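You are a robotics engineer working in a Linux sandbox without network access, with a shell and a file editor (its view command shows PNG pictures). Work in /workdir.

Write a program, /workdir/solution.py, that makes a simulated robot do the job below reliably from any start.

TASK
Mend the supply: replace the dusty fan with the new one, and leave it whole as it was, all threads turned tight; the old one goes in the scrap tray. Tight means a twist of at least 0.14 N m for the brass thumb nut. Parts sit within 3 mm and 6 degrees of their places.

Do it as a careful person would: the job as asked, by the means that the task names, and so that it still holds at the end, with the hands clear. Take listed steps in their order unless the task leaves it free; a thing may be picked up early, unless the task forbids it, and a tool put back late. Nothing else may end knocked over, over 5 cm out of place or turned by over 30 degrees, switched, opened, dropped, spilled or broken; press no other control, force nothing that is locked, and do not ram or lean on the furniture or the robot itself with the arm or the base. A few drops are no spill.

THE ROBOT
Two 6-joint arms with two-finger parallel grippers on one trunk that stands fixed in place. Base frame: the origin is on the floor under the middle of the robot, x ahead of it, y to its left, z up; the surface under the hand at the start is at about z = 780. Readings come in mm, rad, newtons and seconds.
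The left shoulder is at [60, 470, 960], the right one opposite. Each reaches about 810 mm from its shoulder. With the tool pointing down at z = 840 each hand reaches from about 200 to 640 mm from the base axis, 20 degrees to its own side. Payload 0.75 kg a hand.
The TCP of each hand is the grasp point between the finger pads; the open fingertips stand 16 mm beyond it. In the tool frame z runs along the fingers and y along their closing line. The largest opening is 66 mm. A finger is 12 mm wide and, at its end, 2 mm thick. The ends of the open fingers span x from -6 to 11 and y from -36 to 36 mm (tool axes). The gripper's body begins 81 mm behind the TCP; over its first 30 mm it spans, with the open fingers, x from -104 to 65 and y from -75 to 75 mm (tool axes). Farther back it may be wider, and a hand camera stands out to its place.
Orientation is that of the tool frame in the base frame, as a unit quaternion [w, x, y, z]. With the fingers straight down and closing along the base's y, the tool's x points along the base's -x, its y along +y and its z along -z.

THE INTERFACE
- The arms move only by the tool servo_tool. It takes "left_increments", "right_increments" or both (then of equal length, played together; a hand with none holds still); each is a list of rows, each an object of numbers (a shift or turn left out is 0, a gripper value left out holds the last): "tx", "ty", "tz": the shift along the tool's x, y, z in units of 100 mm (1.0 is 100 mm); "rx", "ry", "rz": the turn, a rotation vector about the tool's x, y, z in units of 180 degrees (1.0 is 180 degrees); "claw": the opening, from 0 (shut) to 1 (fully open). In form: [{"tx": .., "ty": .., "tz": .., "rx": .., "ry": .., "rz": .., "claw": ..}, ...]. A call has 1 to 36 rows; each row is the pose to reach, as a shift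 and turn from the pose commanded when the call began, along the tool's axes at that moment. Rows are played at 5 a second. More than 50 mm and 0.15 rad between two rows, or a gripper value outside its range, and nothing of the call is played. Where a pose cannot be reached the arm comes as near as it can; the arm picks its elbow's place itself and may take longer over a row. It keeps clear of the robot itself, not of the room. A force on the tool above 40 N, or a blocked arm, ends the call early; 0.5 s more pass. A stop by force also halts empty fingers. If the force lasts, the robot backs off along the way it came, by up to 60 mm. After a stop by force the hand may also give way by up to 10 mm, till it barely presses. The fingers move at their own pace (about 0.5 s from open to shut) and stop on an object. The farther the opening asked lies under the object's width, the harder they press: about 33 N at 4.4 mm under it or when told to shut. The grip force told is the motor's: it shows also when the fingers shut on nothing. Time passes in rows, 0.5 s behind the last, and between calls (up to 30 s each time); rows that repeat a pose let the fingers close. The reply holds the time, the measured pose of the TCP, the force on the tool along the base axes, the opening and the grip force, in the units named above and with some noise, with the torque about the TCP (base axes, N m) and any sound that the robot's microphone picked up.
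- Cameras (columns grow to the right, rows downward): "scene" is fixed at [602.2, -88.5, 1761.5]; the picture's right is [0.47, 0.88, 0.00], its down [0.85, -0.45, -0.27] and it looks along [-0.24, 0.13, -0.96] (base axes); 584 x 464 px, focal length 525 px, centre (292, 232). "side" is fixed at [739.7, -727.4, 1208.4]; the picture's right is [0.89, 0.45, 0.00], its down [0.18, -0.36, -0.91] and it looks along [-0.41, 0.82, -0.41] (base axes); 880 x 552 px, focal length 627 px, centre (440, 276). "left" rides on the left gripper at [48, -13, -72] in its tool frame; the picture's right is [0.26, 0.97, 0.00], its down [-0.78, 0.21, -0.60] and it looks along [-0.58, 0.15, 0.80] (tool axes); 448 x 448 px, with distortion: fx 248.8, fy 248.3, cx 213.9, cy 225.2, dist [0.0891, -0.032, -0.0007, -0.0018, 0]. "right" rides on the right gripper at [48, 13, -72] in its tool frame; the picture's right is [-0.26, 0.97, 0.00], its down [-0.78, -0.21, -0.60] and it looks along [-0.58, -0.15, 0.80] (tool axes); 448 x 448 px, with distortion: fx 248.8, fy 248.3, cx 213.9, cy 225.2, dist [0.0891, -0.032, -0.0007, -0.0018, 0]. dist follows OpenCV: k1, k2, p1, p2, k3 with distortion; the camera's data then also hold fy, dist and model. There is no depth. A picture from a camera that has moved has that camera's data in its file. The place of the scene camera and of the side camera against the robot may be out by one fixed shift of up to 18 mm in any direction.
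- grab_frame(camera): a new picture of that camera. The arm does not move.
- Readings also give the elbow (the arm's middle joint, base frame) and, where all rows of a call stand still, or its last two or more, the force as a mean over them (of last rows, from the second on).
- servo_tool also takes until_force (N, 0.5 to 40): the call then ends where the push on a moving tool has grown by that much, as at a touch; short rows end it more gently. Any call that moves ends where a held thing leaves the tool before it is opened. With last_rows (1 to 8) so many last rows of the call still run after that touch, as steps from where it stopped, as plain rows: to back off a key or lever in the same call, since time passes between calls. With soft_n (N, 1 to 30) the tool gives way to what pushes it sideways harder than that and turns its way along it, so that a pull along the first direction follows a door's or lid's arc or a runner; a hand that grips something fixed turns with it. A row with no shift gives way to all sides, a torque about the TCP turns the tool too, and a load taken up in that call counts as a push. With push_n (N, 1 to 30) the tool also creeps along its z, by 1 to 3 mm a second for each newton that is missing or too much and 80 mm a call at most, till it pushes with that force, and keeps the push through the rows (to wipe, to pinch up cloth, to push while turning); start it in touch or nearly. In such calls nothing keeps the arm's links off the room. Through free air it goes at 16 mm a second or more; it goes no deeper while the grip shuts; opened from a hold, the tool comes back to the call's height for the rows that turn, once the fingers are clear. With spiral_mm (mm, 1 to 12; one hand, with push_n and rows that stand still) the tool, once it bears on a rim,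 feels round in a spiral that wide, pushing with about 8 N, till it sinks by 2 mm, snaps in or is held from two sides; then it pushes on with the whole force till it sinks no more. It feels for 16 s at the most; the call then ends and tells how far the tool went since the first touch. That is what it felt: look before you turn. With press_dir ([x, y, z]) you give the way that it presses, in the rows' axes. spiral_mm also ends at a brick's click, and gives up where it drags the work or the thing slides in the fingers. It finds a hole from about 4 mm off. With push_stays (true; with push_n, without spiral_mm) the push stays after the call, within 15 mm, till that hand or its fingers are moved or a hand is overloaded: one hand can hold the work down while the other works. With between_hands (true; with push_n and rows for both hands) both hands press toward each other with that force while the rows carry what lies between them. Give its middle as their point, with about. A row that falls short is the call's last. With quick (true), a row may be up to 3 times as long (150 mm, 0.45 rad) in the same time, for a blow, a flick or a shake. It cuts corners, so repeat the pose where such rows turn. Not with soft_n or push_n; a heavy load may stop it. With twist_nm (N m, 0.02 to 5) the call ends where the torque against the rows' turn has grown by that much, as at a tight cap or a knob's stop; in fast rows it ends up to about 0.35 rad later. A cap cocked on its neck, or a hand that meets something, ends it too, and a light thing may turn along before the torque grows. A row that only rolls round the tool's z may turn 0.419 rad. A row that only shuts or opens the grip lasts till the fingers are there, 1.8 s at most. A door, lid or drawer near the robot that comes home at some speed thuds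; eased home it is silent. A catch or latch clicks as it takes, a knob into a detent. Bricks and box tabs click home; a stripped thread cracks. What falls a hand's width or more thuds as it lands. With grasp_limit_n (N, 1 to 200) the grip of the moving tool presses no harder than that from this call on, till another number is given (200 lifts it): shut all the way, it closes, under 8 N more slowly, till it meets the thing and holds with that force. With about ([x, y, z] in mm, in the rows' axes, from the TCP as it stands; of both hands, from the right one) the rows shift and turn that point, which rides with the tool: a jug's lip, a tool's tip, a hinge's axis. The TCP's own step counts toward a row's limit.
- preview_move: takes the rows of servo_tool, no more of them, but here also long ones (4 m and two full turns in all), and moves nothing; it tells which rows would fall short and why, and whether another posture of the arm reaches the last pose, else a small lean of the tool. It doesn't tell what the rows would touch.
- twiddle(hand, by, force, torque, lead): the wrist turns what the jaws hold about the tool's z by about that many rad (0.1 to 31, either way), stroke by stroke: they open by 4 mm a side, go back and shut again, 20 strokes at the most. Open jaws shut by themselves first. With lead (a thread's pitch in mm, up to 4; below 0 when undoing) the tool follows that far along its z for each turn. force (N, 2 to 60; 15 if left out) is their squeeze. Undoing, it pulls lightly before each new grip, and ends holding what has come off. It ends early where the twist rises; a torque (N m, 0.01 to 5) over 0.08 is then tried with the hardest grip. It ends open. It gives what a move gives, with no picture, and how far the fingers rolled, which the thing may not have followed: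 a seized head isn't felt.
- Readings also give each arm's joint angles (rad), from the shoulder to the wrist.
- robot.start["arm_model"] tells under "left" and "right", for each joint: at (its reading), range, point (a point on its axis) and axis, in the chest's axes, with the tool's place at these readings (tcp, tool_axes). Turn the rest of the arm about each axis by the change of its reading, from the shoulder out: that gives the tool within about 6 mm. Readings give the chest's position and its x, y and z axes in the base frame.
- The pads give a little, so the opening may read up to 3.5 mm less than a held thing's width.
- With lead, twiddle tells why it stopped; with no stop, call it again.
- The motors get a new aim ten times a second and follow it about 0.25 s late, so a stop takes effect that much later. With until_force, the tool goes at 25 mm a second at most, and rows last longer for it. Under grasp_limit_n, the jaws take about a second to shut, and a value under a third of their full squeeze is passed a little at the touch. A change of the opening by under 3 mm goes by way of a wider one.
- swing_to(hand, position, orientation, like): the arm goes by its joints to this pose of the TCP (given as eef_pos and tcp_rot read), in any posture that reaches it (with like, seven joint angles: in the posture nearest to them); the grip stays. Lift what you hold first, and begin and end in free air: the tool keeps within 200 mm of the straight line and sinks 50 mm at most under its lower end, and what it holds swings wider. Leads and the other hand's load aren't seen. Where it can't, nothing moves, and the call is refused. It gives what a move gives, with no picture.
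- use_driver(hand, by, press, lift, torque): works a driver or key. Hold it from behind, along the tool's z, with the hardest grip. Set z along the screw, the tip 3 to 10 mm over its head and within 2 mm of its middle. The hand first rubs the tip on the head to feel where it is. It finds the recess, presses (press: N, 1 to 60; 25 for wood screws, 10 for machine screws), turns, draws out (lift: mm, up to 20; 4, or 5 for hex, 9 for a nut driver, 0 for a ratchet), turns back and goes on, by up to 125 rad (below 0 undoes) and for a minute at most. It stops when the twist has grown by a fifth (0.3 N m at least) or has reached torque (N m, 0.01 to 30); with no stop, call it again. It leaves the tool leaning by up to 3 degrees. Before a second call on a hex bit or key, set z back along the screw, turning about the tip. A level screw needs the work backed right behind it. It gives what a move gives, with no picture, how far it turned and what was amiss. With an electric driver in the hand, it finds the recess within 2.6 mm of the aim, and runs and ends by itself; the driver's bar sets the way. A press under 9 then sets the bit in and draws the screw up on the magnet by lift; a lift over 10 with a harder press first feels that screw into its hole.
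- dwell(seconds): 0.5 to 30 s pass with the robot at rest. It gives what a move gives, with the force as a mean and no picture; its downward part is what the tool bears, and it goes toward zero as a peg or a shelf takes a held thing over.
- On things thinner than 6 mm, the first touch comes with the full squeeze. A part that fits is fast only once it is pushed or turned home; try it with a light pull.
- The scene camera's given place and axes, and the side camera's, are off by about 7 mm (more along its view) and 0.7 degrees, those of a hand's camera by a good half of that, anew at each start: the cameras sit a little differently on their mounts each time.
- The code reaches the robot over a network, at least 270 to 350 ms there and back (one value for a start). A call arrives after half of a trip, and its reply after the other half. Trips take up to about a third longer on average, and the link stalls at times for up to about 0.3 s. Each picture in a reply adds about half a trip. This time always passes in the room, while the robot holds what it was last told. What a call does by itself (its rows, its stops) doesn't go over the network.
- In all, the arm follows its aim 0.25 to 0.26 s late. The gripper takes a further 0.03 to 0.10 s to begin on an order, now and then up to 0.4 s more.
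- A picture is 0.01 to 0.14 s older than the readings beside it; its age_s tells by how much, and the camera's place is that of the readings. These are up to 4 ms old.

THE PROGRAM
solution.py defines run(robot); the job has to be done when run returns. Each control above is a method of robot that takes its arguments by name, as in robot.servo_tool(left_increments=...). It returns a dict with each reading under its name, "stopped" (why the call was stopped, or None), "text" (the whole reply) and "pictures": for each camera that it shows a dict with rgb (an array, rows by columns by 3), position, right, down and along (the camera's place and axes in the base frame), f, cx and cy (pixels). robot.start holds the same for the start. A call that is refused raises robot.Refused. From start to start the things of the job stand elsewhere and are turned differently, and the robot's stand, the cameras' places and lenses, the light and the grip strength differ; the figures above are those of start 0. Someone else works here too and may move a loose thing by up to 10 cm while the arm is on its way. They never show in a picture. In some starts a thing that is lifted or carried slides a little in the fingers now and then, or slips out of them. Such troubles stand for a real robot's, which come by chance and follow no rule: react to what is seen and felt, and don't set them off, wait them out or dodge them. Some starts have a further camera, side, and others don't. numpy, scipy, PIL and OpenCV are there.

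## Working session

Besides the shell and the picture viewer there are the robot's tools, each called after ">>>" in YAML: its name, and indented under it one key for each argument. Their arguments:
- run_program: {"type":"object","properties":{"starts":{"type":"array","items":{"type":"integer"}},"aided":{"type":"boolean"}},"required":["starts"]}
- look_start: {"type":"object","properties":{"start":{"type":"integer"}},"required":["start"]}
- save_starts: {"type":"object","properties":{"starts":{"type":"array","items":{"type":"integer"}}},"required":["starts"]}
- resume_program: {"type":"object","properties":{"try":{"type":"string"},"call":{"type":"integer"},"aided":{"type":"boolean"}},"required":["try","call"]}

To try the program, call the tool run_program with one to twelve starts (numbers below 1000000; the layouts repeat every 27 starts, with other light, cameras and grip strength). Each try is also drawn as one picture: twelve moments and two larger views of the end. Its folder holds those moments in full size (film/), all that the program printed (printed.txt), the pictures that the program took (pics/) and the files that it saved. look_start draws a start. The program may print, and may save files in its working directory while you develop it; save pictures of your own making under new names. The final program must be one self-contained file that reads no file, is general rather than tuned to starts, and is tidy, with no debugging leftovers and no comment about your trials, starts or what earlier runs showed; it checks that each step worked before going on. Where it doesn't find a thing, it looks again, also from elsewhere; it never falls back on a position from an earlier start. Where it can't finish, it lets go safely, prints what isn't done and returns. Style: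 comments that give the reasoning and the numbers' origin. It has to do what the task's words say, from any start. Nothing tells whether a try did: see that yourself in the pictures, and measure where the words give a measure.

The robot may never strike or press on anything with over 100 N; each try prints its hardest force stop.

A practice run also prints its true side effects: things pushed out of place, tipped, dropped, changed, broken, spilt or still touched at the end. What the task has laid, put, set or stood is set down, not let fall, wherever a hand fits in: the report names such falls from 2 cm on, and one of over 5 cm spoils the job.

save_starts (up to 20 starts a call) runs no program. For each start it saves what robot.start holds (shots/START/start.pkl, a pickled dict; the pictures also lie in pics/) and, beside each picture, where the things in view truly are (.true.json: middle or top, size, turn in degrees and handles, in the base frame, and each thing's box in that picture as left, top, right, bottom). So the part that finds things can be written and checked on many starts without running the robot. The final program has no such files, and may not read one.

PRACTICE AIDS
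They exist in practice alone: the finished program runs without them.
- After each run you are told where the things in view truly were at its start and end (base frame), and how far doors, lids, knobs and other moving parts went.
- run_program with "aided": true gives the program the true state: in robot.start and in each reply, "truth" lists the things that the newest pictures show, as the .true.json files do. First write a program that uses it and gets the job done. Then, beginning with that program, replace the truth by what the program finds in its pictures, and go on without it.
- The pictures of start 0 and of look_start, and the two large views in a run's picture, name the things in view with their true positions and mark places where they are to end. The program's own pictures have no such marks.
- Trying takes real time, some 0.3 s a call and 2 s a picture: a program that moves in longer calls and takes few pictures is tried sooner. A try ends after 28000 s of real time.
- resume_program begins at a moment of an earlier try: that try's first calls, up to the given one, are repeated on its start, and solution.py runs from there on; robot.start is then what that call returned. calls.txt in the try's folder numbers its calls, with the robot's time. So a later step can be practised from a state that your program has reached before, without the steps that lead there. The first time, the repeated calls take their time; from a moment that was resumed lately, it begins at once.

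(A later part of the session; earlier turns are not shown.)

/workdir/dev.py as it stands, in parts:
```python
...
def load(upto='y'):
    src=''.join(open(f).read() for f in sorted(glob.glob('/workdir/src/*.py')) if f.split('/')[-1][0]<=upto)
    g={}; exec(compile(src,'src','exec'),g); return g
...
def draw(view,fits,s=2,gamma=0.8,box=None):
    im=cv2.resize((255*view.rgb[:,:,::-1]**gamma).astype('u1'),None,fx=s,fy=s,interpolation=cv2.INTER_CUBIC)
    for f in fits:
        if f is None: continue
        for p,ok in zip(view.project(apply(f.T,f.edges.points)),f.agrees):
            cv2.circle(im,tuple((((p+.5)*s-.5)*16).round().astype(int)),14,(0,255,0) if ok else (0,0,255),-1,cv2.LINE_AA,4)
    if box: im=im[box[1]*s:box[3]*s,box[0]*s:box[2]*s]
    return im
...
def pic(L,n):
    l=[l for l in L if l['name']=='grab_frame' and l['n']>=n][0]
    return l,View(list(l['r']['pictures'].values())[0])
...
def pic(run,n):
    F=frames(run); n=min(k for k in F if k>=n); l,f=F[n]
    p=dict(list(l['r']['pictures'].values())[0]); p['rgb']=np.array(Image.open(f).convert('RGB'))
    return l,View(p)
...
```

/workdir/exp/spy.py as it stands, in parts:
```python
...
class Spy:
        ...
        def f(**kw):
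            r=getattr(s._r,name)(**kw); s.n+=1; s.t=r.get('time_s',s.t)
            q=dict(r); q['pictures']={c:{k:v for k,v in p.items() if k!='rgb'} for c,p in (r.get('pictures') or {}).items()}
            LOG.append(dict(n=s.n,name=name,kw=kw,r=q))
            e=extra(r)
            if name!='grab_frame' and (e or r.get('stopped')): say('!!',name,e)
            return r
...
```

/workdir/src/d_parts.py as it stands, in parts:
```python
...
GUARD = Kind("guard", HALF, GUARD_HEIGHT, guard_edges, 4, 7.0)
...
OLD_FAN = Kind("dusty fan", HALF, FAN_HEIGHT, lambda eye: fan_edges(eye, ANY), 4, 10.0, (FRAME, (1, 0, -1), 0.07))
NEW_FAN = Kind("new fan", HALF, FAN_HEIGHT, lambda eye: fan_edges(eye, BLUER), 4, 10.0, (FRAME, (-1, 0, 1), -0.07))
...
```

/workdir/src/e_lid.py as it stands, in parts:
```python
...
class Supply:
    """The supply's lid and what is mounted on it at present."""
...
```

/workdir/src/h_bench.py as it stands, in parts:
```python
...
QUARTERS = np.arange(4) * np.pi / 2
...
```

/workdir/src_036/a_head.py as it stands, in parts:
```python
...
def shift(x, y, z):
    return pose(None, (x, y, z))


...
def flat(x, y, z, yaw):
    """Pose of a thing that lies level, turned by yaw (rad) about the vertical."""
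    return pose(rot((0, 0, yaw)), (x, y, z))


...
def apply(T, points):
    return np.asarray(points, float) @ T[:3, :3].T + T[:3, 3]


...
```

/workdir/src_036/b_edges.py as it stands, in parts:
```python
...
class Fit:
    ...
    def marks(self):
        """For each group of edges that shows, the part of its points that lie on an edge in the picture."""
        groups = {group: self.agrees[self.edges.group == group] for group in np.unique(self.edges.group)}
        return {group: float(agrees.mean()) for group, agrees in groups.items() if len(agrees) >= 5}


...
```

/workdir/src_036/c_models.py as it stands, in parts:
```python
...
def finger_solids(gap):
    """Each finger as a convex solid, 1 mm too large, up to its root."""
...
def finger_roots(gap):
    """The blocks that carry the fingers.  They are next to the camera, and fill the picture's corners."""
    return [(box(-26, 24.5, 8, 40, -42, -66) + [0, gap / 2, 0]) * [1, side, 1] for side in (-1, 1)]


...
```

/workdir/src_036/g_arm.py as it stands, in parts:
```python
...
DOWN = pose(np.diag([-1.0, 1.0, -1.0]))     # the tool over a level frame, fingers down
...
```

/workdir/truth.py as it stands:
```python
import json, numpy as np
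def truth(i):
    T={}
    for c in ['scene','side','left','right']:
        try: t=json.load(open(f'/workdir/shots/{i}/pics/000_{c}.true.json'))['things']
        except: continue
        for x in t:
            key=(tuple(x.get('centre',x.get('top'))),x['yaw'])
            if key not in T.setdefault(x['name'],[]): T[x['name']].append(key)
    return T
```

View /workdir/v/m.png

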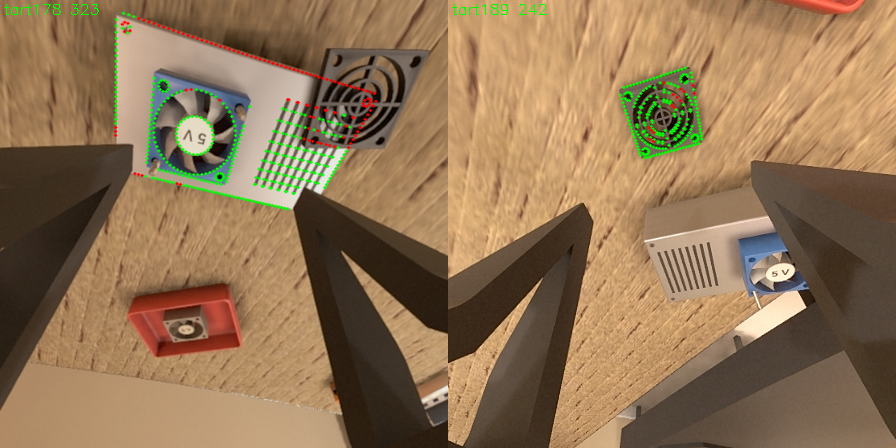

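```bash
cd /workdir && cat > t113.py <<'E'
from dev import *
R=pickle.load(open('lidfits.pkl','rb')); W=[]
for r in R:
    m=r['fits'][0]['marks']; W.append((sum(min(n,30) for x,n in m.values())+30*('top' in m),r['run'],r['n'],{k:n for k,(x,n) in m.items()}))
for w in sorted(W,key=lambda w:w[0])[:8]: print(w)
run,n='036_start189',242
l,v=pic(run,n); f=l['fits'][0]; rng=np.random.default_rng(n)
S=Supply(); S.place=np.eye(4); S.parts=[[],[NEW_FAN],[OLD_FAN,GUARD]][n%3]; S.nuts={}
front=[apply(f['mount'],s) for s in finger_solids(f['gap'])+finger_roots(f['gap'])]
guess=f['mount']@DOWN@flat(0,0,-rng.uniform(55,95),rng.choice(QUARTERS))@shift(-20,0,0)
fit=S.fit(v,guess,front,45); print(fit.score,{str(k):(round(x,2),int((fit.edges.group==k).sum())) for k,x in fit.marks().items()})
cv2.imwrite('v/m.png',draw(v,[fit],s=1))
E
python3 t113.py
```

```text
(82, '034_start169', 450, {'fan end': 32, 'marks': 22, 'side': 46})
(90, '036_start179', 371, {'side': 32, 'top': 174})
(90, '036_start185', 468, {'side': 55, 'top': 180})
(90, '036_start185', 475, {'side': 57, 'top': 181})
(95, '036_start185', 453, {'marks': 5, 'side': 54, 'top': 180})
(96, '034_start182', 66, {'marks': 6, 'side': 54, 'top': 197})
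(96, '036_start185', 407, {'marks': 6, 'side': 56, 'top': 187})
(98, '034_start175', 74, {'marks': 8, 'side': 65, 'top': 191})
0.8756767034641594 {'marks': (1.0, 48), 'side': (0.98, 66), 'slot': (1.0, 128), 'slot end': (1.0, 32), 'top': (0.29, 135)}
```

```bash
cd /workdir && ls && wc -l src/*.py && cat src/j_job.py
```

```text
__pycache__
askewnuts.pkl
astsame.py
build.sh
dev.py
e1.py
e2.py
e3.py
e4.py
e5.py
e5b.py
ed.py
errs.pkl
exp
fingercases.pkl
labels.pkl
lags.npy
lidA.pkl
lidB.pkl
lidfits.pkl
lint.sh
maskreg.pkl
mc.py
mont.py
nm.py
nutcases.pkl
nutv.pkl
oldfan.pkl
oldfan2.pkl
p1.py
p2.py
p3.py
p4.py
pics
refit.pkl
refit2.pkl
runs
shots
solution.py
solution_023.py
solution_027.py
solution_029.py
src
src_029
src_034
src_036
src_before_tidy
start0
summ.sh
t1.py
t10.py
t100.py
t101.py
t102.py
t103.py
t104.py
t105.py
t106.py
t107.py
t108.py
t109.py
t11.py
t110.py
t111.py
t112.py
t113.py
t12.py
t13.py
t14.py
t15.py
t16.py
t17.py
t18.py
t19.py
t2.py
t20.py
t21.py
t22.py
t23.py
t24.py
t25.py
t26.py
t27.py
t28.py
t29.py
t3.py
t30.py
t31.py
t32.py
t33.py
t34.py
t4.py
t40.py
t41.py
t42.py
t43.py
t44.py
t45.py
t46.py
t46b.py
t47.py
t48.py
t49.py
t5.py
t50.py
t51.py
t52.py
t53.py
t54.py
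t55.py
t56.py
t57.py
t58.py
t59.py
t6.py
t60.py
t61.py
t62.py
t63.py
t64.py
t65.py
t66.py
t67.py
t68.py
t69.py
t7.py
t70.py
t71.py
t72.py
t73.py
t74.py
t75.py
t8.py
t80.py
t81.py
t82.py
t83.py
t84.py
t85.py
t86.py
t87.py
t88.py
t89.py
t9.py
t90.py
t91.py
t93.py
t94.py
t95.py
t96.py
t97.py
t98.py
t99.py
tab.py
tr.sh
truth.py
v
   102 src/a_head.py
   265 src/b_edges.py
   154 src/c_models.py
   113 src/d_parts.py
   108 src/e_lid.py
    93 src/f_scene.py
    65 src/g_0kin.py
   380 src/g_arm.py
   198 src/h_bench.py
   286 src/i_hands.py
   534 src/j_job.py
     4 src/z_run.py
  2302 total

# ---------------------------------------------------------------------------------------------
# The job
# ---------------------------------------------------------------------------------------------

STROKE = 2.8            # a stroke rolls the wrist from minus to plus this, of its 3.05 rad
PITCH = 0.7             # of the M4 studs
NUT_GRIP = 20.0         # the TCP over a nut's underside; the fingertips then clear the guard by 5 mm
LIGHT_GRIP = 17.0       # this opening asked on a nut presses with some 15 N, and lets it centre itself
TIGHT = 0.22            # N m: the 0.14 that is asked, and 0.08 for the wrist's friction in the reading
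ATTEMPTS = 7            # for each step


class Job(Hands):
    def __init__(self, robot):
        super().__init__(robot)
        self.worker = None      # the arm that works at the supply
        self.tight = set()      # the studs whose nuts have been tightened
        self.stroke = STROKE

    # --- getting ready

    def survey(self):
        """Clears the scene camera's view, finds the things in it, and then the supply from close by."""
        for arm in self.arms:
            arm.calibrate(View(self.robot.start["pictures"][arm.side]))
            self.rise(arm)
            arm.swing(arm.chain.inverse(self.rest_pose(arm), arm.chain.facing(self.rest_pose(arm))))
        bench, supply = self.bench, self.supply
        bench.bare = bare_table(self.scene())
        for thing, name, finder in ((supply, "supply", supply_in_scene), (bench.tray, TRAY.name, tray_in_scene),
                                    (bench.new_fan, NEW_FAN.name, new_fan_in_scene)):
            thing.place = next(self.sightings(finder), None)
            if thing.place is None:
                raise Unseen(name)
        sighted = supply.place
        self.choose_worker()
        self.visit_supply(self.worker, FULL_GAP)
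        self.choose_worker()
        # The scene camera is out by 40 mm at most, and by the same for all things.
        if norm((supply.place - sighted)[:2, 3]) < 45:
            bench.offset[:2] = (supply.place - sighted)[:2, 3]
        for part in bench.loose():
            part.place = shift(*bench.offset) @ part.place
        supply.home = supply.place

    def choose_worker(self):
        self.worker = max(self.arms, key=lambda arm: min(self.slack_at(arm, stud) for stud in (0, 1)))

    def slack_at(self, arm, stud):
        """The arm's slack with its hand upright over a stud, as high as it has to lift a nut there."""
        return arm.chain.slack(arm.as_read(self.supply.at(STUDS[stud], 58)))

    def studs(self):
        """The stud that is farther from the worker, and the nearer one."""
        return sorted((0, 1), key=lambda stud: self.slack_at(self.worker, stud))

    def slide(self, goal):
        """Slides the supply to a place.  The jaws take the fan and the guard across the supply's width,
        so that it can neither tip over its long side nor swivel.  They may lean a little for reach."""
        arm = self.worker
        self.visit_supply(arm, FULL_GAP)

        def cost(G):
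            ends = [place @ shift(*SEAT) @ G for place in (self.supply.place, goal)]
            short = LEAST_SLACK + 4 - min(arm.chain.slack(arm.as_read(T)) for T in ends)
            return 2 * max(short, 0) + tilt_of(G @ DOWN) + 100 * (max(abs(roll_at(arm, T)) for T in ends) > STROKE)
        grasps = [shift(0, 0, FAN_HEIGHT - 4) @ grasp(GUARD, yaw, lean) for yaw in (0, np.pi) for lean in (0, 6, -6)]
        G = min(grasps, key=cost)
        self.travel(arm, backed_off(self.seat(0) @ G, 55))
        self.see_supply(arm, 20)
        self.close_in(arm, GUARD, lambda: self.seat(0) @ G, lambda: self.see_supply(arm))
        arm.set_gap(0)
        # Aiming 2 mm high keeps the arm's weight off the supply.  The drag holds the soft arm back by
        # up to 20 mm, so a second move aims beyond the goal by what the first fell short.
        grip, beyond = inv(self.supply.place) @ arm.tool, np.zeros(2)
        for _ in range(2):
            arm.move(shift(*beyond, 2) @ goal @ grip, step=3, free=False)
            beyond = np.clip((goal @ grip - arm.tool)[:2, 3], -20, 20)
        arm.relax()
        arm.tap(4)
        reached = arm.tool @ inv(grip)
        self.supply.place = flat(*reached[:2, 3], goal[2, 3], yaw_of(reached))
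        arm.let_go(FULL_GAP)
        arm.raise_by(40, step=8)
        self.see_supply(arm, 20)

    def draw_near(self):
        """Brings the supply so near that the hand can stand upright over both nuts, with 8 mm to
        spare for the drift that the work brings."""
        for _ in range(3):
            far = self.studs()[0]
            short = LEAST_SLACK + 6 - self.slack_at(self.worker, far)
            if short > 0:
                way = (self.worker.chain.shoulder - apply(self.supply.place, STUDS[far])) * [1, 1, 0]
                self.slide(shift(*unit(way) * (short + 8)) @ self.supply.place)

    def out_of_place(self):
        """The supply may end 50 mm and 30 degrees from where it stood; half of that is kept in hand."""
        d = difference(self.supply.place, self.supply.home)
        return norm(d[:2]) > 25 or np.degrees(abs(d[5])) > 15

    def push_back(self):
        """Slides the supply back to within 12 mm of where it stood, which is easier to reach."""
        way = (self.supply.place - self.supply.home)[:3, 3]
        self.slide(shift(*unit(way) * min(norm(way), 12)) @ self.supply.home)
        if self.out_of_place():
            raise Trouble("the supply does not go back to its place")

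    # --- nuts

    @property
    def stroke_rise(self):
        return PITCH * self.stroke / np.pi

    def over_stud(self, stud, z):
        """The tool upright over a stud, turned as it is now."""
        return self.worker.in_line(self.supply.at(STUDS[stud], z)) @ DOWN

    def grip_height(self, stud):
        return min(self.supply.nuts[stud], NUT_FREE) + NUT_GRIP

    def centre_on_nut(self, stud):
        """Jaws that shut off the nut's axis push the supply aside by as much, and wobble it as they turn."""
        arm = self.worker
        self.align(arm, lambda: self.see_supply(arm), lambda: self.over_stud(stud, self.grip_height(stud)), 1.3, 2.0)

    def round_nut(self, stud, roll):
        """Brings the open jaws down round a nut on its stud, with the wrist at this roll."""
        arm = self.worker
        self.travel(arm, self.over_stud(stud, 90))
        arm.roll_to(roll, arm.resting, NUT.opening)
        self.see_supply(arm, 20)
        arm.move(self.over_stud(stud, self.grip_height(stud) + 24), step=10)
        self.see_supply(arm)
        arm.move(self.over_stud(stud, self.grip_height(stud) + 2), step=7)
        self.centre_on_nut(stud)

    def new_grip(self, stud, roll):
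        """Opens the jaws round a nut and turns them back for the next stroke."""
        arm = self.worker
        if (inv(self.supply.place) @ arm.tool)[2, 3] - TIP < NUT_SEATED + 2.5:      # the tips would sweep the guard
            arm.let_go(NUT.opening)
            arm.tap(-4)
        arm.roll_to(roll, arm.resting, NUT.opening)
        self.centre_on_nut(stud)

    def nut_height(self, stud):
        """How high a nut stands over the lid by a new picture, to 1.2 mm; None if it is not on this stud."""
        arm = self.worker
        view = self.see_supply(arm)
        guess = self.supply.place @ shift(*STUDS[stud][:2], min(self.supply.nuts.get(stud, NUT_FREE), NUT_FREE))
        T = self.fit_part(arm, view, Part(NUT), guess, 4)
        seen = None if T is None else (inv(self.supply.place) @ arm.camera @ T)[:3, 3] - STUDS[stud]
        return seen[2] if T is not None and norm(seen[:2]) < 2.5 else None

    def take_off_nut(self, stud):
        """The thread holds for 4 mm, or seven strokes.  From then on each stroke ends with a light pull."""
        arm, nuts = self.worker, self.supply.nuts
        self.draw_near()
        self.round_nut(stud, self.stroke)
        for _ in range(12):
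            # Only breaking the nut loose and lifting it need the hard grip.
            seated, free = nuts[stud] == NUT_SEATED, nuts[stud] + self.stroke_rise > NUT_FREE + 0.2
            arm.roll_to(-self.stroke, arm.resting, 0 if seated or free else LIGHT_GRIP)
            nuts[stud] += self.stroke_rise
            if free and self.nut_comes_off(stud):
                return self.lay_aside(arm, arm)
            self.new_grip(stud, self.stroke)
        raise Trouble("a nut does not come off")

    def comes_away(self):
        """Tries the held nut with a pull of 9 mm.  It is free if it gains 3.5 mm on the lid, over twice
        the picture's error; else the supply has come along, and is set down again."""
        arm = self.worker
        start, height = arm.read, self.held_on_lid()[2, 3]
        arm.raise_by(9, step=2.5, free=False)
        if self.held_on_lid()[2, 3] > height + 3.5:
            return True
        arm.tap(arm.read[2, 3] - start[2, 3])
        return False

    def nut_comes_off(self, stud):
        """Ends holding the nut, or with the jaws open round it."""
        arm = self.worker
        self.see_supply(arm)
        arm.grip(self.bench.nuts[stud], self.supply.place @ shift(*STUDS[stud][:2], NUT_FREE))
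        height = self.supply.nuts.pop(stud)
        if self.comes_away():
            return True
        self.supply.nuts[stud] = height
        arm.let_go(NUT.opening)
        return False

    def nut_has_caught(self, stud):
        """A held nut's height shows to 1.5 mm, and one that rests on the stud's tip is 4 mm higher."""
        x, y, z = self.held_on_lid()[:3, 3] - STUDS[stud]
        return (z < NUT_FREE + 1.3 and np.hypot(x, y) < 2.5) or not self.comes_away()

    def start_nut(self, stud):
        """Sets the held nut on a stud and gives it its first stroke."""
        arm = self.worker
        for _ in range(3):
            self.travel(arm, self.over_stud(stud, 90))
            arm.roll_to(-self.stroke, arm.resting, None)
            self.thread_on(STUDS[stud], lambda z: arm.in_line(self.supply.at(STUDS[stud], z)))
            arm.roll_to(self.stroke, arm.bearing(0.002), None)
            if self.nut_has_caught(stud):
                return
        raise Trouble("a nut does not catch on its thread")

    def put_on_nut(self, stud):
        """Starts a nut on its stud, sees that it stays there, and runs it down till it is a stroke or
        less from the guard."""
        arm, nut, nuts = self.worker, self.bench.nuts[stud], self.supply.nuts
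        self.draw_near()
        self.make_ready(nut, STUDS[stud], 0, QUARTERS)
        self.visit_supply(arm)
        self.start_nut(stud)
        arm.held, nuts[stud] = None, NUT_FREE - self.stroke_rise
        self.new_grip(stud, -self.stroke)
        if self.nut_height(stud) is None:
            del nuts[stud]
            return self.recover(arm, nut, self.supply.at(STUDS[stud], NUT_FREE))
        while nuts[stud] > NUT_SEATED + self.stroke_rise + 0.1:
            # With this lead the shoulder creeps down about as fast as the nut does.
            arm.roll_to(self.stroke, arm.bearing(-0.011), LIGHT_GRIP)
            nuts[stud] -= self.stroke_rise
            self.new_grip(stud, -self.stroke)

    def tighten(self, stud):
        """Turns a nut till it meets the guard, backs off, and comes up to the torque slowly.

        The wrist's friction alone can pass for 0.06 N m, so the guard is felt for with 0.12.  That
        the twist rises at the same place twice shows that it is the nut's.  It grows by 0.29 N m for
        each rad, so backing off by 0.9 rad takes it all out, and the stop's delay adds little in
        steps of 0.05 rad.  A picture then has to show the nut down on the guard."""
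        arm = self.worker
        self.draw_near()
        self.round_nut(stud, -self.stroke)
        for _ in range(10):
            if arm.twist(self.stroke - arm.roll, 0.17, 0.12):
                self.new_grip(stud, 0.0)
                arm.roll_to(-0.9, arm.resting, 0)
                if arm.twist(1.75, 0.05, TIGHT) and arm.roll > -0.25:
                    break
            self.new_grip(stud, -self.stroke)
        else:
            raise Trouble("a nut does not get tight")
        arm.let_go(NUT.opening)
        height = self.nut_height(stud)
        if height is not None and height > NUT_SEATED + 2.2:
            self.supply.nuts[stud] = min(height, NUT_FREE) - 1
            self.take_off_nut(stud)
            raise Trouble("a nut binds before it meets the guard")
        self.supply.nuts[stud] = NUT_SEATED
        self.tight.add(stud)

    # --- fans and guard

    def held_on_lid(self):
        """Looks, and gives the held part's pose in the lid's frame."""
        arm = self.worker
        if not any(self.see_held(arm, self.see_supply(arm)) for _ in range(2)):
            raise Trouble(f"the {arm.held.kind.name} has shifted in the jaws")
        return inv(self.supply.place) @ arm.tool @ arm.hold

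    def seat(self, z):
        return self.supply.place @ shift(SEAT[0], SEAT[1], z)

    def along_studs(self, end):
        """Moves the held part to a height over the lid, with a look every 15 mm or less, so that
        the studs stay in line with its holes.  Gives the height that it has then."""
        arm = self.worker
        height = (arm.tool @ arm.hold - self.seat(0))[2, 3]
        for z in np.linspace(height, end, int(abs(end - height) / 15) + 2)[1:]:
            arm.move(self.seat(z) @ inv(arm.hold), step=3, free=False)
            height = self.held_on_lid()[2, 3]
        return height

    def lower_on(self):
        """Lowers the held part down the studs, the last 4 mm by touch; gives how far it stays over its seat."""
        floor = self.supply.height
        self.worker.touch_down(self.along_studs(floor + 4) - floor + 3)
        return self.held_on_lid()[2, 3] - floor

    def leave_on(self):
        """Lets go of the part on the studs, and draws the fingers up clear of it."""
        self.supply.parts.append(self.worker.held.kind)
        self.worker.let_go(FULL_GAP)
        self.worker.raise_by(28, step=8)

    def lift_off(self):
        """Lifts the held part clear of the studs.  If the supply comes along, it is put back."""
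        name = self.worker.held.kind.name
        if self.along_studs(STUD_HEIGHT + 8) < STUD_HEIGHT + 1:
            self.lower_on()
            self.leave_on()
            raise Trouble(f"the {name} sticks on the studs")

    def take_off(self, part):
        """Lifts the topmost part off the studs.  On the way it notes how the old fan's label reads."""
        arm, floor = self.worker, self.supply.height - part.kind.height
        self.visit_supply(arm, FULL_GAP)
        G = min((grasp(part.kind, yaw) for yaw in ACROSS), key=lambda G: abs(roll_at(arm, self.seat(floor) @ G)))
        self.close_in(arm, part.kind, lambda: self.seat(floor) @ G, lambda: self.see_supply(arm))
        arm.grip(part, self.seat(floor))
        self.supply.parts.pop()
        view = arm.picture()
        self.see_held(arm, view)
        if part.kind is OLD_FAN and self.label is None:
            self.label = label_print(view, arm.mount @ arm.hold)
        self.lift_off()

    def take_off_guard(self):
        self.take_off(self.bench.guard)
        self.lay_aside(self.worker, self.worker, ACROSS)

    def scrap_old_fan(self):
        """Into the tray, by way of the table and with the other hand if need be."""
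        bench, fan = self.bench, self.bench.old_fan
        arm = self.worker
        if OLD_FAN in self.supply.parts:
            self.take_off(fan)
        for _ in range(5):
            taker = max(self.arms, key=lambda a: a.chain.slack(bench.tray.place @ DOWN))
            if fan.place is not None:
                def plan(arms):
                    return bench.into_tray(bench.takes(fan, fan.place, arms, 40)) or bench.towards(fan, arms, taker)
                arm = self.fetch(fan, plan).arm
            if self.lay_in_tray(arm):
                return
            self.lay_aside(arm, taker)
        raise Trouble("the old fan cannot be brought to the tray")

    def lay_in_tray(self, arm):
        """Lays the held fan in the tray, after two looks at that; gives False if this grasp does not
        reach there.  Between the tray's walls the jaws open by no more than 4.5 mm a side."""
        for look in (True, True, False):
            route = self.bench.into_tray([Route(arm, inv(arm.hold), None, 0)])
            if route is None:
                return False
            if look:
                self.find(arm, self.bench.tray, shift(0, 0, 95) @ route.goal @ route.grasp)
        self.set_down(arm, route.goal, 59)
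        return True

    def make_ready(self, part, point, most_lean, quarters):
        """Gets a part into the worker's hand, upright; out of its reach, by way of the table."""
        bench = self.bench

        def plan(arms):
            direct = bench.takes(part, part.place, set(arms) & {self.worker}, most_lean, quarters)
            return bench.onto_supply(part, direct, point) or bench.towards(part, arms, self.worker, quarters)
        for _ in range(5):
            route = self.fetch(part, plan)
            if route.goal[2, 3] > TABLE_Z + LID_HEIGHT:
                return
            self.lay_aside(route.arm, self.worker, quarters)
        raise Trouble(f"the {part.kind.name} cannot be brought to the supply")

    def thread_on(self, point, place):
        """Gets the studs' tips into the held part; place(z) is its pose in line with them.

        The tips are round and find the holes from about 1 mm off, so the part is aligned to half of
        that, 3 mm over them, and tapped down.  It is on if the picture shows it clearly under the
        tips and not beside them.  After two misses the aim goes round a ring of 1 mm."""
        arm = self.worker
        holes = np.zeros((1, 3)) if arm.held.kind.round else STUDS - SEAT
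        self.travel(arm, place(STUD_HEIGHT + 22) @ inv(arm.hold))
        self.held_on_lid()
        arm.move(place(STUD_HEIGHT + 6) @ inv(arm.hold), step=7)
        for offset in [(0, 0, 0)] * 2 + [(np.cos(a), np.sin(a), 0) for a in np.arange(6) * 2.1 * np.pi / 3]:
            def goal():
                # The shoulder, which does the lowering, also draws the tool in a little.
                slope = arm.chain.forward(arm.joints)[1][:3, 1]
                over = max((arm.tool @ arm.hold - place(STUD_HEIGHT))[2, 3], 0)
                return shift(*(offset + over * slope / slope[2] * [1, 1, 0])) @ place(STUD_HEIGHT + 3)
            self.align(arm, self.held_on_lid, goal, 0.55, 1.6, 1.0, tries=14)
            for _ in range(2):
                arm.tap(max((arm.tool @ arm.hold - place(NUT_FREE))[2, 3], 4.5))
                miss = apply(self.held_on_lid(), holes) - holes - point
                if miss[:, 2].max() < STUD_HEIGHT - 2:
                    break
            if miss[:, 2].max() < STUD_HEIGHT - 1.3 and np.linalg.norm(miss[:, :2], axis=1).max() < 1.8:
                return
            arm.tap(miss[:, 2].min() - STUD_HEIGHT - 4)
        raise Trouble(f"the {arm.held.kind.name} does not go on the studs")

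    def mount(self, part):
        """Puts the new fan or the guard on the studs, and sees that it sits."""
        arm, floor = self.worker, self.supply.height
        self.make_ready(part, SEAT, 8, ACROSS)
        self.travel(arm, self.seat(75) @ inv(arm.hold))
        self.see_held(arm, self.see_supply(arm, 45))
        self.thread_on(SEAT, self.seat)
        if self.lower_on() > 3:
            self.lift_off()
            raise Trouble(f"the {part.kind.name} jams on the studs")
        self.leave_on()
        if not self.sits(part, floor, self.see_supply(arm)) and not self.sits(part, floor, self.visit_supply(arm)):
            self.take_off(part)
            raise Trouble(f"the {part.kind.name} does not sit in its place")

    def sits(self, part, floor, view):
        """Does the worker's picture show the part on the studs, at this height?  The bounds are the
        holes' play and twice the picture's error."""
        T = self.fit_part(self.worker, view, part, self.seat(floor), 8)
        miss = None if T is None else small(inv(self.seat(floor)) @ self.worker.camera @ T)
        return T is not None and norm(miss[:2]) < 2 and abs(miss[2]) < 3 and np.degrees(norm(miss[3:])) < 5

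    # --- the order of the steps, and what to do when one fails

    def to_do(self):
        """What is left to do, in its order: for each step its name, its method and what that takes.
        Both nuts are run down before either is tightened, so that the guard lies flat."""
        if self.supply.home is None:
            return [("find the supply and mend it", self.survey)]
        bench, parts, nuts = self.bench, self.supply.parts, self.supply.nuts
        far, near = self.studs()
        old = OLD_FAN in parts
        steps = [(part.propped, f"pick up the fallen {part.kind.name}", self.pick_up, part) for part in bench.loose()]
        steps += [(old and far in nuts, "take off the far nut", self.take_off_nut, far),
                  (old and near in nuts, "take off the near nut", self.take_off_nut, near),
                  (old and GUARD in parts, "take off the guard", self.take_off_guard),
                  (not bench.in_tray(bench.old_fan), "scrap the old fan", self.scrap_old_fan),
                  (NEW_FAN not in parts, "mount the new fan", self.mount, bench.new_fan),
                  (old or GUARD not in parts, "mount the guard", self.mount, bench.guard),
                  (old or near not in nuts, "put on the near nut", self.put_on_nut, near),
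                  (old or far not in nuts, "put on the far nut", self.put_on_nut, far),
                  (far not in self.tight, "tighten the far nut", self.tighten, far),
                  (near not in self.tight, "tighten the near nut", self.tighten, near),
                  (self.out_of_place(), "put the supply back in its place", self.push_back)]
        return [step[1:] for step in steps if step[0]]

    def clear_hands(self):
        """After a failed step: both hands end empty and up, and every part's place is known."""
        for arm in self.arms:
            try:
                if arm.held:
                    self.put_away(arm)
            except Slipped:
                part, last = arm.held, arm.tool @ arm.hold
                arm.let_go(FULL_GAP)
                self.recover(arm, part, last)
            if arm.gap < NUT.opening - 3:
                arm.let_go(NUT.opening)
            self.rise(arm)

    def put_away(self, arm):
        """Lays the held part on the table; a nut that is on a stud stays there."""
        arm.set_gap(0)
        if arm.held.kind.round:
            stud = self.bench.nuts.index(arm.held)
            seen = (inv(self.supply.place) @ arm.tool @ arm.hold)[:3, 3]
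            if norm(seen - STUDS[stud] - (0, 0, NUT_FREE)) < 4 and self.nut_has_caught(stud):
                self.supply.nuts[stud] = NUT_FREE
                return arm.let_go(NUT.opening)
        arm.raise_by(max(TRAVEL - arm.tool[2, 3], 0), step=5, free=False)
        self.lay_aside(arm, self.worker)

    def recover(self, arm, part, last):
        """Finds where a part has come to lie that was lost at this pose: back in its place if that
        was over the studs, or on the table, or else somewhere on the supply."""
        if norm((last - self.seat(0))[:2, 3]) < 45:
            view = self.visit_supply(self.worker, FULL_GAP)
            if not part.kind.round and self.sits(part, self.supply.height, view):
                return self.supply.parts.append(part.kind)
            if part.kind.round and self.nut_height(self.bench.nuts.index(part)) is not None:
                self.supply.nuts[self.bench.nuts.index(part)] = NUT_FREE
                return
        part.place, part.tumbled = flat(*last[:2, 3], TABLE_Z, yaw_of(last)), not part.kind.round
        try:
            self.find(arm, part, flat(*last[:2, 3], TRAVEL + 10, yaw_of(arm.in_line(last))) @ DOWN)
        except Unseen:
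            self.find_on_supply(part)

    def find_on_supply(self, part):
        """Looks from four sides for a part that rests on the topmost one, on the studs or on the lid."""
        arm, last = self.worker, part.place
        perches = self.seat(self.supply.height), self.seat(STUD_HEIGHT), self.supply.place @ shift(-25, 0, 0)
        for yaw in QUARTERS:
            self.travel(arm, self.supply.at((12, 0), 110, yaw), FULL_GAP)
            for perch in perches:
                part.place = perch
                with contextlib.suppress(Unseen):
                    return self.see_part(arm, part, (65,))
        part.place = last
        raise Unseen(part.kind.name)

    def pick_up(self, part):
        """Takes a fallen part off whatever it rests on, and lays it on the table."""
        # That may stand in a finger's way: a nut can be taken in any turn, the others off their middle.
        ways = (ALL_ROUND, (0,)) if part.kind.round else (QUARTERS, (0, 8, -8, 14, -14))

        def plan(arms):
            return min(self.bench.takes(part, part.place, arms, 40, *ways), key=lambda route: route.cost, default=None)
        self.lay_aside(self.fetch(part, plan).arm, self.worker)

    def leave(self, arm):
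        """Parks an arm.  A part for which no place was found is set down on whatever is under it."""
        if arm.held:
            with contextlib.suppress(Slipped):
                arm.touch_down(arm.tool[2, 3] - TABLE_Z)
            arm.let_go(arm.held.kind.opening)
        self.park(arm)

    def mend(self):
        """Works through the steps till none is left or one has failed too often, and parks the arms."""
        failures, failed = collections.Counter(), False
        while (failed or self.to_do()) and max(failures.values(), default=0) < ATTEMPTS:
            name = "clear the hands"
            try:
                if failed:
                    self.clear_hands()
                    if self.supply.home is not None:
                        self.visit_supply(self.worker, FULL_GAP)
                    failed = False
                if self.to_do():
                    name, step, *arguments = self.to_do()[0]
                    # A step that has failed takes shorter strokes, and so its looks from other sides.
                    self.stroke = STROKE - 0.4 * (failures[name] % 3)
                    step(*arguments)
            except Trouble as trouble:
                print(f"Trouble at '{name}': {trouble}.")
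                failures[name] += 1
                failed = True
        for step, *arguments in [(self.clear_hands,)] + [(self.leave, arm) for arm in self.arms]:
            try:
                step(*arguments)
            except Trouble as trouble:
                print(f"Trouble at the end: {trouble}.")
        left = [step[0] for step in self.to_do()]
        print("Not done: " + ", ".join(left) + "." if left else "The supply is mended.")
```

```bash
cd /workdir && cat src/i_hands.py
```

```text
# ---------------------------------------------------------------------------------------------
# Finding things, taking them and setting them down
# ---------------------------------------------------------------------------------------------

TRAVEL = TABLE_Z + 140      # a carried part then passes 25 mm over the nuts
LEANING = 130.0             # the reach that a hand of 200 mm gains by leaning 40 degrees


def backed_off(T, distance):
    return T @ shift(0, 0, -distance)


class Hands:
    """Both arms at the bench.  One works at a time, while the other rests before its shoulder."""

    def __init__(self, robot):
        self.robot, latest = robot, dict(robot.start)
        self.arms = [Arm(robot, side, latest) for side in ("left", "right")]
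        self.bench = Bench()
        self.supply = self.bench.supply
        self.label = None       # the old fan's print, as it lay on the supply

    # --- moving about

    @staticmethod
    def rest_pose(arm):
        return flat(320, 0.95 * arm.chain.shoulder[1], 1010, 0) @ DOWN

    @staticmethod
    def rise(arm):
        """Up to the height for travel.  After a stop, a swing on the spot makes the leads good again."""
        if arm.tool[2, 3] < TRAVEL - 8:
            arm.raise_by(TRAVEL - arm.tool[2, 3], step=15)
        if arm.lead_before_stop is not None:
            arm.swing(arm.joints)

    def park(self, arm):
        if norm(difference(self.rest_pose(arm), arm.tool)[:2]) > 40:
            self.rise(arm)
            arm.move(self.rest_pose(arm))

    def travel(self, arm, goal, gap=None):
        """Up, across and down to a pose, with the other arm out of the way."""
        self.park(self.arms[arm is self.arms[0]])
        self.rise(arm)
        arm.move(shift(0, 0, max(TRAVEL - goal[2, 3], 0)) @ goal, gap)
        if goal[2, 3] < TRAVEL - 3:
            arm.move(goal, step=18)

    @staticmethod
    def align(arm, look, goal, side, height, turn=3.0, tries=10):
        """Looks and corrects till the tool, or the part in it, is at goal() within these mm and
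        degrees.  The bounds widen with each try, up to twice as much.

        A fine correction tilts the tool, so a miss of over 7 mm or a tilt that has built up takes a
        full move.  Joints that break free overshoot, so a correction aims 15 % short."""
        for attempt in range(tries + 1):
            look()
            carried = arm.hold if arm.held else np.eye(4)
            target = arm.leaned(goal() @ inv(carried))
            d = difference(target @ carried, arm.tool @ carried)
            miss = max(norm(d[:2]) / side, abs(d[2]) / height, np.degrees(abs(d[5])) / turn)
            if norm(d[:3]) > 7 or np.degrees(norm(d[3:5])) > 2.5 + 0.5 * attempt:
                arm.move(target, step=8)
            elif miss < 1 + (attempt / tries) ** 2:
                return
            else:
                arm.correct(0.85 * d, 0.7 * height)
        raise Trouble(f"the {arm.side} hand does not settle in its place")

    # --- looking

    def scene(self):
        for arm in self.arms:
            self.park(arm)
        return View(self.robot.grab_frame(camera="scene")["pictures"]["scene"])

    def sightings(self, finder):
        """Where a finder sees its thing: from the scene camera, and then from the hands held high."""
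        place = finder(self.scene())
        if place is not None:
            yield shift(*self.bench.offset) @ place
        for part_way, arm in itertools.product((0.35, 0.05, 0.65), self.arms):
            self.travel(arm, flat(230, part_way * arm.chain.shoulder[1], 1060, 0) @ DOWN)
            place = finder(arm.picture())
            if place is not None:
                yield place

    def see_supply(self, arm, doubt=8):
        """Takes the supply's place from a new picture, and gives that picture.  It is light and
        stands loose, so any touch may have moved it.  A fit to anything else scores 0.65 at most."""
        for _ in range(2):
            view = arm.picture()
            fit = self.supply.fit(view, inv(arm.camera) @ self.supply.place, arm.in_front(), doubt)
            if fit.score >= 0.74:
                seat = fit.T @ shift(*SEAT)
                arm.level_by(seat)
                arm.gauge_by(seat, TABLE_Z + LID_HEIGHT)
                self.supply.place = arm.sees(seat, TABLE_Z + LID_HEIGHT) @ shift(*-SEAT)
                return view
        raise Unseen("supply")

    def visit_supply(self, arm, gap=None):
        """Looks at the supply from either side, from where the whole lid is in the picture; failing
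        that, wherever else it is sighted."""
        last = self.supply.place
        for place in itertools.chain([last], self.sightings(supply_in_scene)):
            self.supply.place = place
            poses = [self.supply.at((12, 0), 92, yaw) for yaw in ACROSS]
            for T in sorted((T for T in poses if arm.chain.slack(T) > -LEANING), key=lambda T: abs(roll_at(arm, T))):
                self.travel(arm, T, gap)
                with contextlib.suppress(Unseen):
                    return self.see_supply(arm, 45)
            self.supply.place = last
        raise Unseen("supply")

    def fit_part(self, arm, view, part, place, doubt, turn=15):
        """A part within doubt (mm) and turn (degrees) of this place, in the camera's frame; or None.
        Unless it has tumbled, it has to lie level at that height, as far as the readings' errors tell:
        they may be out by 9 degrees, and by 14 mm and a further tenth of the way across from the camera."""
        sigma = (30, 30, 4, 2, 2, 0.01) if part.kind.round else (30, 30, 6, 2, 2, 10)
        # No thing lies within the outline of another: a fan's hub looks much like a nut.
        others = [(other.place, other.kind.half[0] + 4) for other in self.bench.loose([part, self.bench.tray])]
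        if part in self.bench.nuts:
            others += [(self.supply.at(STUDS[stud], NUT_SEATED), NUT_RADIUS + 4) for stud in self.supply.nuts]
        # Blur, or dust of the wood's colour, can cost guard and fans a third of their score; on a wrong
        # thing they reach 0.5 at most.  A nut and the tray have few edges, and need more.
        best, least = None, 0.72 if part.kind in (NUT, TRAY) else 0.6
        # From some sides a nut glints white, so only a wide search insists on its colour.
        may_glint = part.kind.round and doubt < 50
        hidden = view.mask(arm.in_front() + self.supply.solids_over(part.kind.top_at(place), arm.camera))
        search = view, inv(arm.camera) @ place, hidden, doubt
        for fit in part.kind.tumbled_fits(*search) if part.tumbled else part.kind.fits(*search, sigma, turn):
            seen = arm.camera @ fit.T
            lies = (abs(seen[2, 3] - place[2, 3]) < 14 + 0.1 * norm((seen - arm.camera)[:2, 3]) and tilt_of(seen) < 9
                    and (part.kind is TRAY or all(norm((seen - T)[:3, 3]) > far for T, far in others)))
            if (fit.score >= least and (lies or part.tumbled)
                    and (may_glint or part.kind.has_its_colour(view, fit.T, hidden))):
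                best, least = fit.T, fit.score
                if least >= 0.8:
                    break
        return best @ self.right_way_round(view, best) if best is not None and part.kind is NEW_FAN else best

    def right_way_round(self, view, T):
        """The quarter turn that makes the new fan's label read as the old one's did.  The seat has
        contacts on one side, so the fan has to go on that way round.  The right turn leads the others
        by 0.25 or more in a clear picture; a blurred one leaves the turn as it was."""
        turns = [flat(0, 0, 0, yaw) for yaw in QUARTERS]
        marks = [likeness(label_print(view, T @ turn), self.label) for turn in turns]
        second, best = np.sort(marks)[-2:]
        return turns[np.argmax(marks)] if best > second + 0.15 else np.eye(4)

    def see_part(self, arm, part, doubts=(8, 30)):
        """Takes a lying part's place from a new picture.  One that was moved far may have any turn."""
        view = arm.picture()
        for doubt in doubts:
            turn = 15 if doubt < 60 else 180 / max(part.kind.symmetry, 1)
            T = self.fit_part(arm, view, part, part.place, doubt, turn)
            if T is not None and part.tumbled:
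                part.place = arm.camera @ T
                return view
            if T is not None:
                # A nut is too small to show its tilt, and it shows its distance only from close by.
                if not part.kind.round:
                    arm.level_by(T)
                if not part.kind.round or norm(T[:3, 3]) < 140:
                    arm.gauge_by(T, part.place[2, 3])
                part.place = arm.sees(T, part.place[2, 3])
                return view
        raise Unseen(part.kind.name)

    def find(self, arm, part, hover):
        """Looks for a part from a pose over its last place.  It may have been moved by 100 mm, or
        have rolled; so failing that, from the scene camera and from two rings round that place."""
        if arm.chain.slack(hover) > -LEANING:
            self.travel(arm, hover, None if arm.held else FULL_GAP)
            with contextlib.suppress(Unseen):
                return self.see_part(arm, part, (45, 125))
        last, finder = part.place, {NEW_FAN: new_fan_in_scene, TRAY: tray_in_scene}.get(part.kind)
        sighted = self.sightings(finder) if finder else iter(())
        around = [(0, 0)] + [(far, bearing) for far in (70, 150) for bearing in QUARTERS]
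        guesses = itertools.chain(((place, 0) for place in itertools.islice(sighted, 1)),
                                  ((shift(*rot((0, 0, b))[:, 0] * far) @ last, b) for far, b in around),
                                  ((place, 0) for place in sighted))
        for place, bearing in guesses:
            above = flat(*place[:2, 3], TRAVEL + 25, bearing) @ DOWN
            looker = arm if arm.held else max(self.arms, key=lambda a: a.chain.slack(above) + 60 * (a is arm))
            if looker.chain.slack(above) > -LEANING:
                self.travel(looker, above, None if looker.held else FULL_GAP)
                part.place = place
                with contextlib.suppress(Unseen):
                    return self.see_part(looker, part, (100,))
                part.place = last
        raise Unseen(part.kind.name)

    @staticmethod
    def see_held(arm, view):
        """Measures how the part sits in the jaws; gives whether it shows.  The pads leave it free
        to slide along them and to pivot about their closing line."""
        kind = HELD_NUT if arm.held.kind.round else arm.held.kind
        sigma = (3, 0.5, 1.5, 0.7, 3, 0.01) if kind.round else (3, 3, 3, 3, 3, 2)
        hidden, best = view.mask(arm.fingers()), None
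        for pivot, z, x in itertools.product(np.radians([0, 10, -10]), (0, 4, -4), (0, 4, -4, 8, -8)):
            slid = shift(x, 0, z) @ shift(*PADS) @ pose(rot((0, pivot, 0))) @ shift(*-PADS)
            guess = arm.mount @ slid @ arm.hold
            fit = kind.refined(view, guess, hidden, sigma, guess)
            # Another pose has to fit clearly better to be believed.
            best = fit if best is None or fit.score > best.score + 0.05 else best
            if best.score >= 0.8:
                break
        if best.score >= 0.65:
            arm.hold = inv(arm.mount) @ best.T
        return best.score >= 0.65

    # --- carrying

    def fetch(self, part, plan):
        """Takes a lying part by the route that plan(arms) gives once the part has been seen.

        It is seen from 115 mm, where the picture takes in any likely error, and then from 65 mm.
        Each look may change the best route.  If that is to the other arm, it stays with that one:
        the arms see a place some mm apart, and would else send each other to and fro."""
        arms = self.arms
        route = plan(arms)
        for _ in range(3):
            arm = route.arm if route else max(arms, key=lambda a: a.chain.slack(part.place @ DOWN))
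            upright = flat(*part.place[:3, 3], yaw_of(part.place)) @ grasp(part.kind, 0)
            self.find(arm, part, backed_off(part.place @ route.grasp if route else upright, 115))
            route = plan(arms)
            if route and route.arm is arm:
                self.travel(arm, backed_off(part.place @ route.grasp, 65), FULL_GAP)
                self.see_part(arm, part, (20, 125))
                route = plan(arms)
            if route and route.arm is arm:
                break
            route = route or plan(self.arms)
            arms = [route.arm] if route else self.arms
        else:
            raise Trouble(f"no hand can get at the {part.kind.name}")
        G = route.grasp
        if norm(difference(backed_off(part.place @ G, 65), arm.tool) / [20, 20, 20, 0.3, 0.3, 0.3]) > 1:
            self.travel(arm, backed_off(part.place @ G, 65))
            self.see_part(arm, part)
        self.close_in(arm, part.kind, lambda: part.place @ G, lambda: self.see_part(arm, part))
        arm.grip(part, part.place)
        arm.raise_by(45, step=8)
        part.place, part.tumbled = None, False
        return route

    def close_in(self, arm, kind, goal, look):
        """Lowers the open jaws round a part till the tool is at goal().  They are lined up while the
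        fingertips are still over the part's top.  A free move ends 7 mm short at the most; if this
        one is shorter, a finger stands on the part, and going on would tip it over."""
        for _ in range(3):
            arm.move(backed_off(goal(), 28), kind.opening, step=12)
            self.align(arm, look, lambda: backed_off(goal(), 28), 2.2, 3.5)
            arm.move(backed_off(goal(), 4), step=7)
            if (inv(goal()) @ arm.tool)[2, 3] > -4 - 9:
                return self.align(arm, look, goal, 1.2 if kind.round else 1.8, 1.5)
        raise Trouble(f"the {arm.side} hand does not get round the {kind.name}")

    def set_down(self, arm, goal, gap):
        """Lowers the held part on to a level place till it is borne, lets go, and sees that it lies there."""
        part = arm.held
        self.travel(arm, shift(0, 0, 45) @ goal @ inv(arm.hold))
        self.see_held(arm, arm.picture())
        arm.move(shift(0, 0, 7) @ goal @ inv(arm.hold), step=6, free=False)
        # The readings' error in height differs by up to 4 mm from place to place.
        borne_at = arm.touch_down((arm.tool @ arm.hold - goal)[2, 3] + 10) - 10
        if abs(borne_at) > 8:
            self.bench.keep_off(goal)
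            raise Trouble(f"the {part.kind.name} is not borne at the height of its place")
        lying = arm.tool @ arm.hold
        part.place = flat(*lying[:2, 3], goal[2, 3], yaw_of(lying))
        arm.let_go(gap)
        arm.raise_by(40, step=10)
        self.see_part(arm, part)

    def lay_aside(self, arm, taker, quarters=QUARTERS):
        """Lays the held part on the table for the arm called taker, which will take it in one of these turns."""
        part = arm.held
        route = self.bench.onto_table(part, arm.tool @ arm.hold, [Route(arm, inv(arm.hold), None, 0)], taker, quarters)
        if route is None:
            raise Trouble(f"there is no free place for the {part.kind.name}")
        self.set_down(arm, route.goal, part.kind.opening)
```

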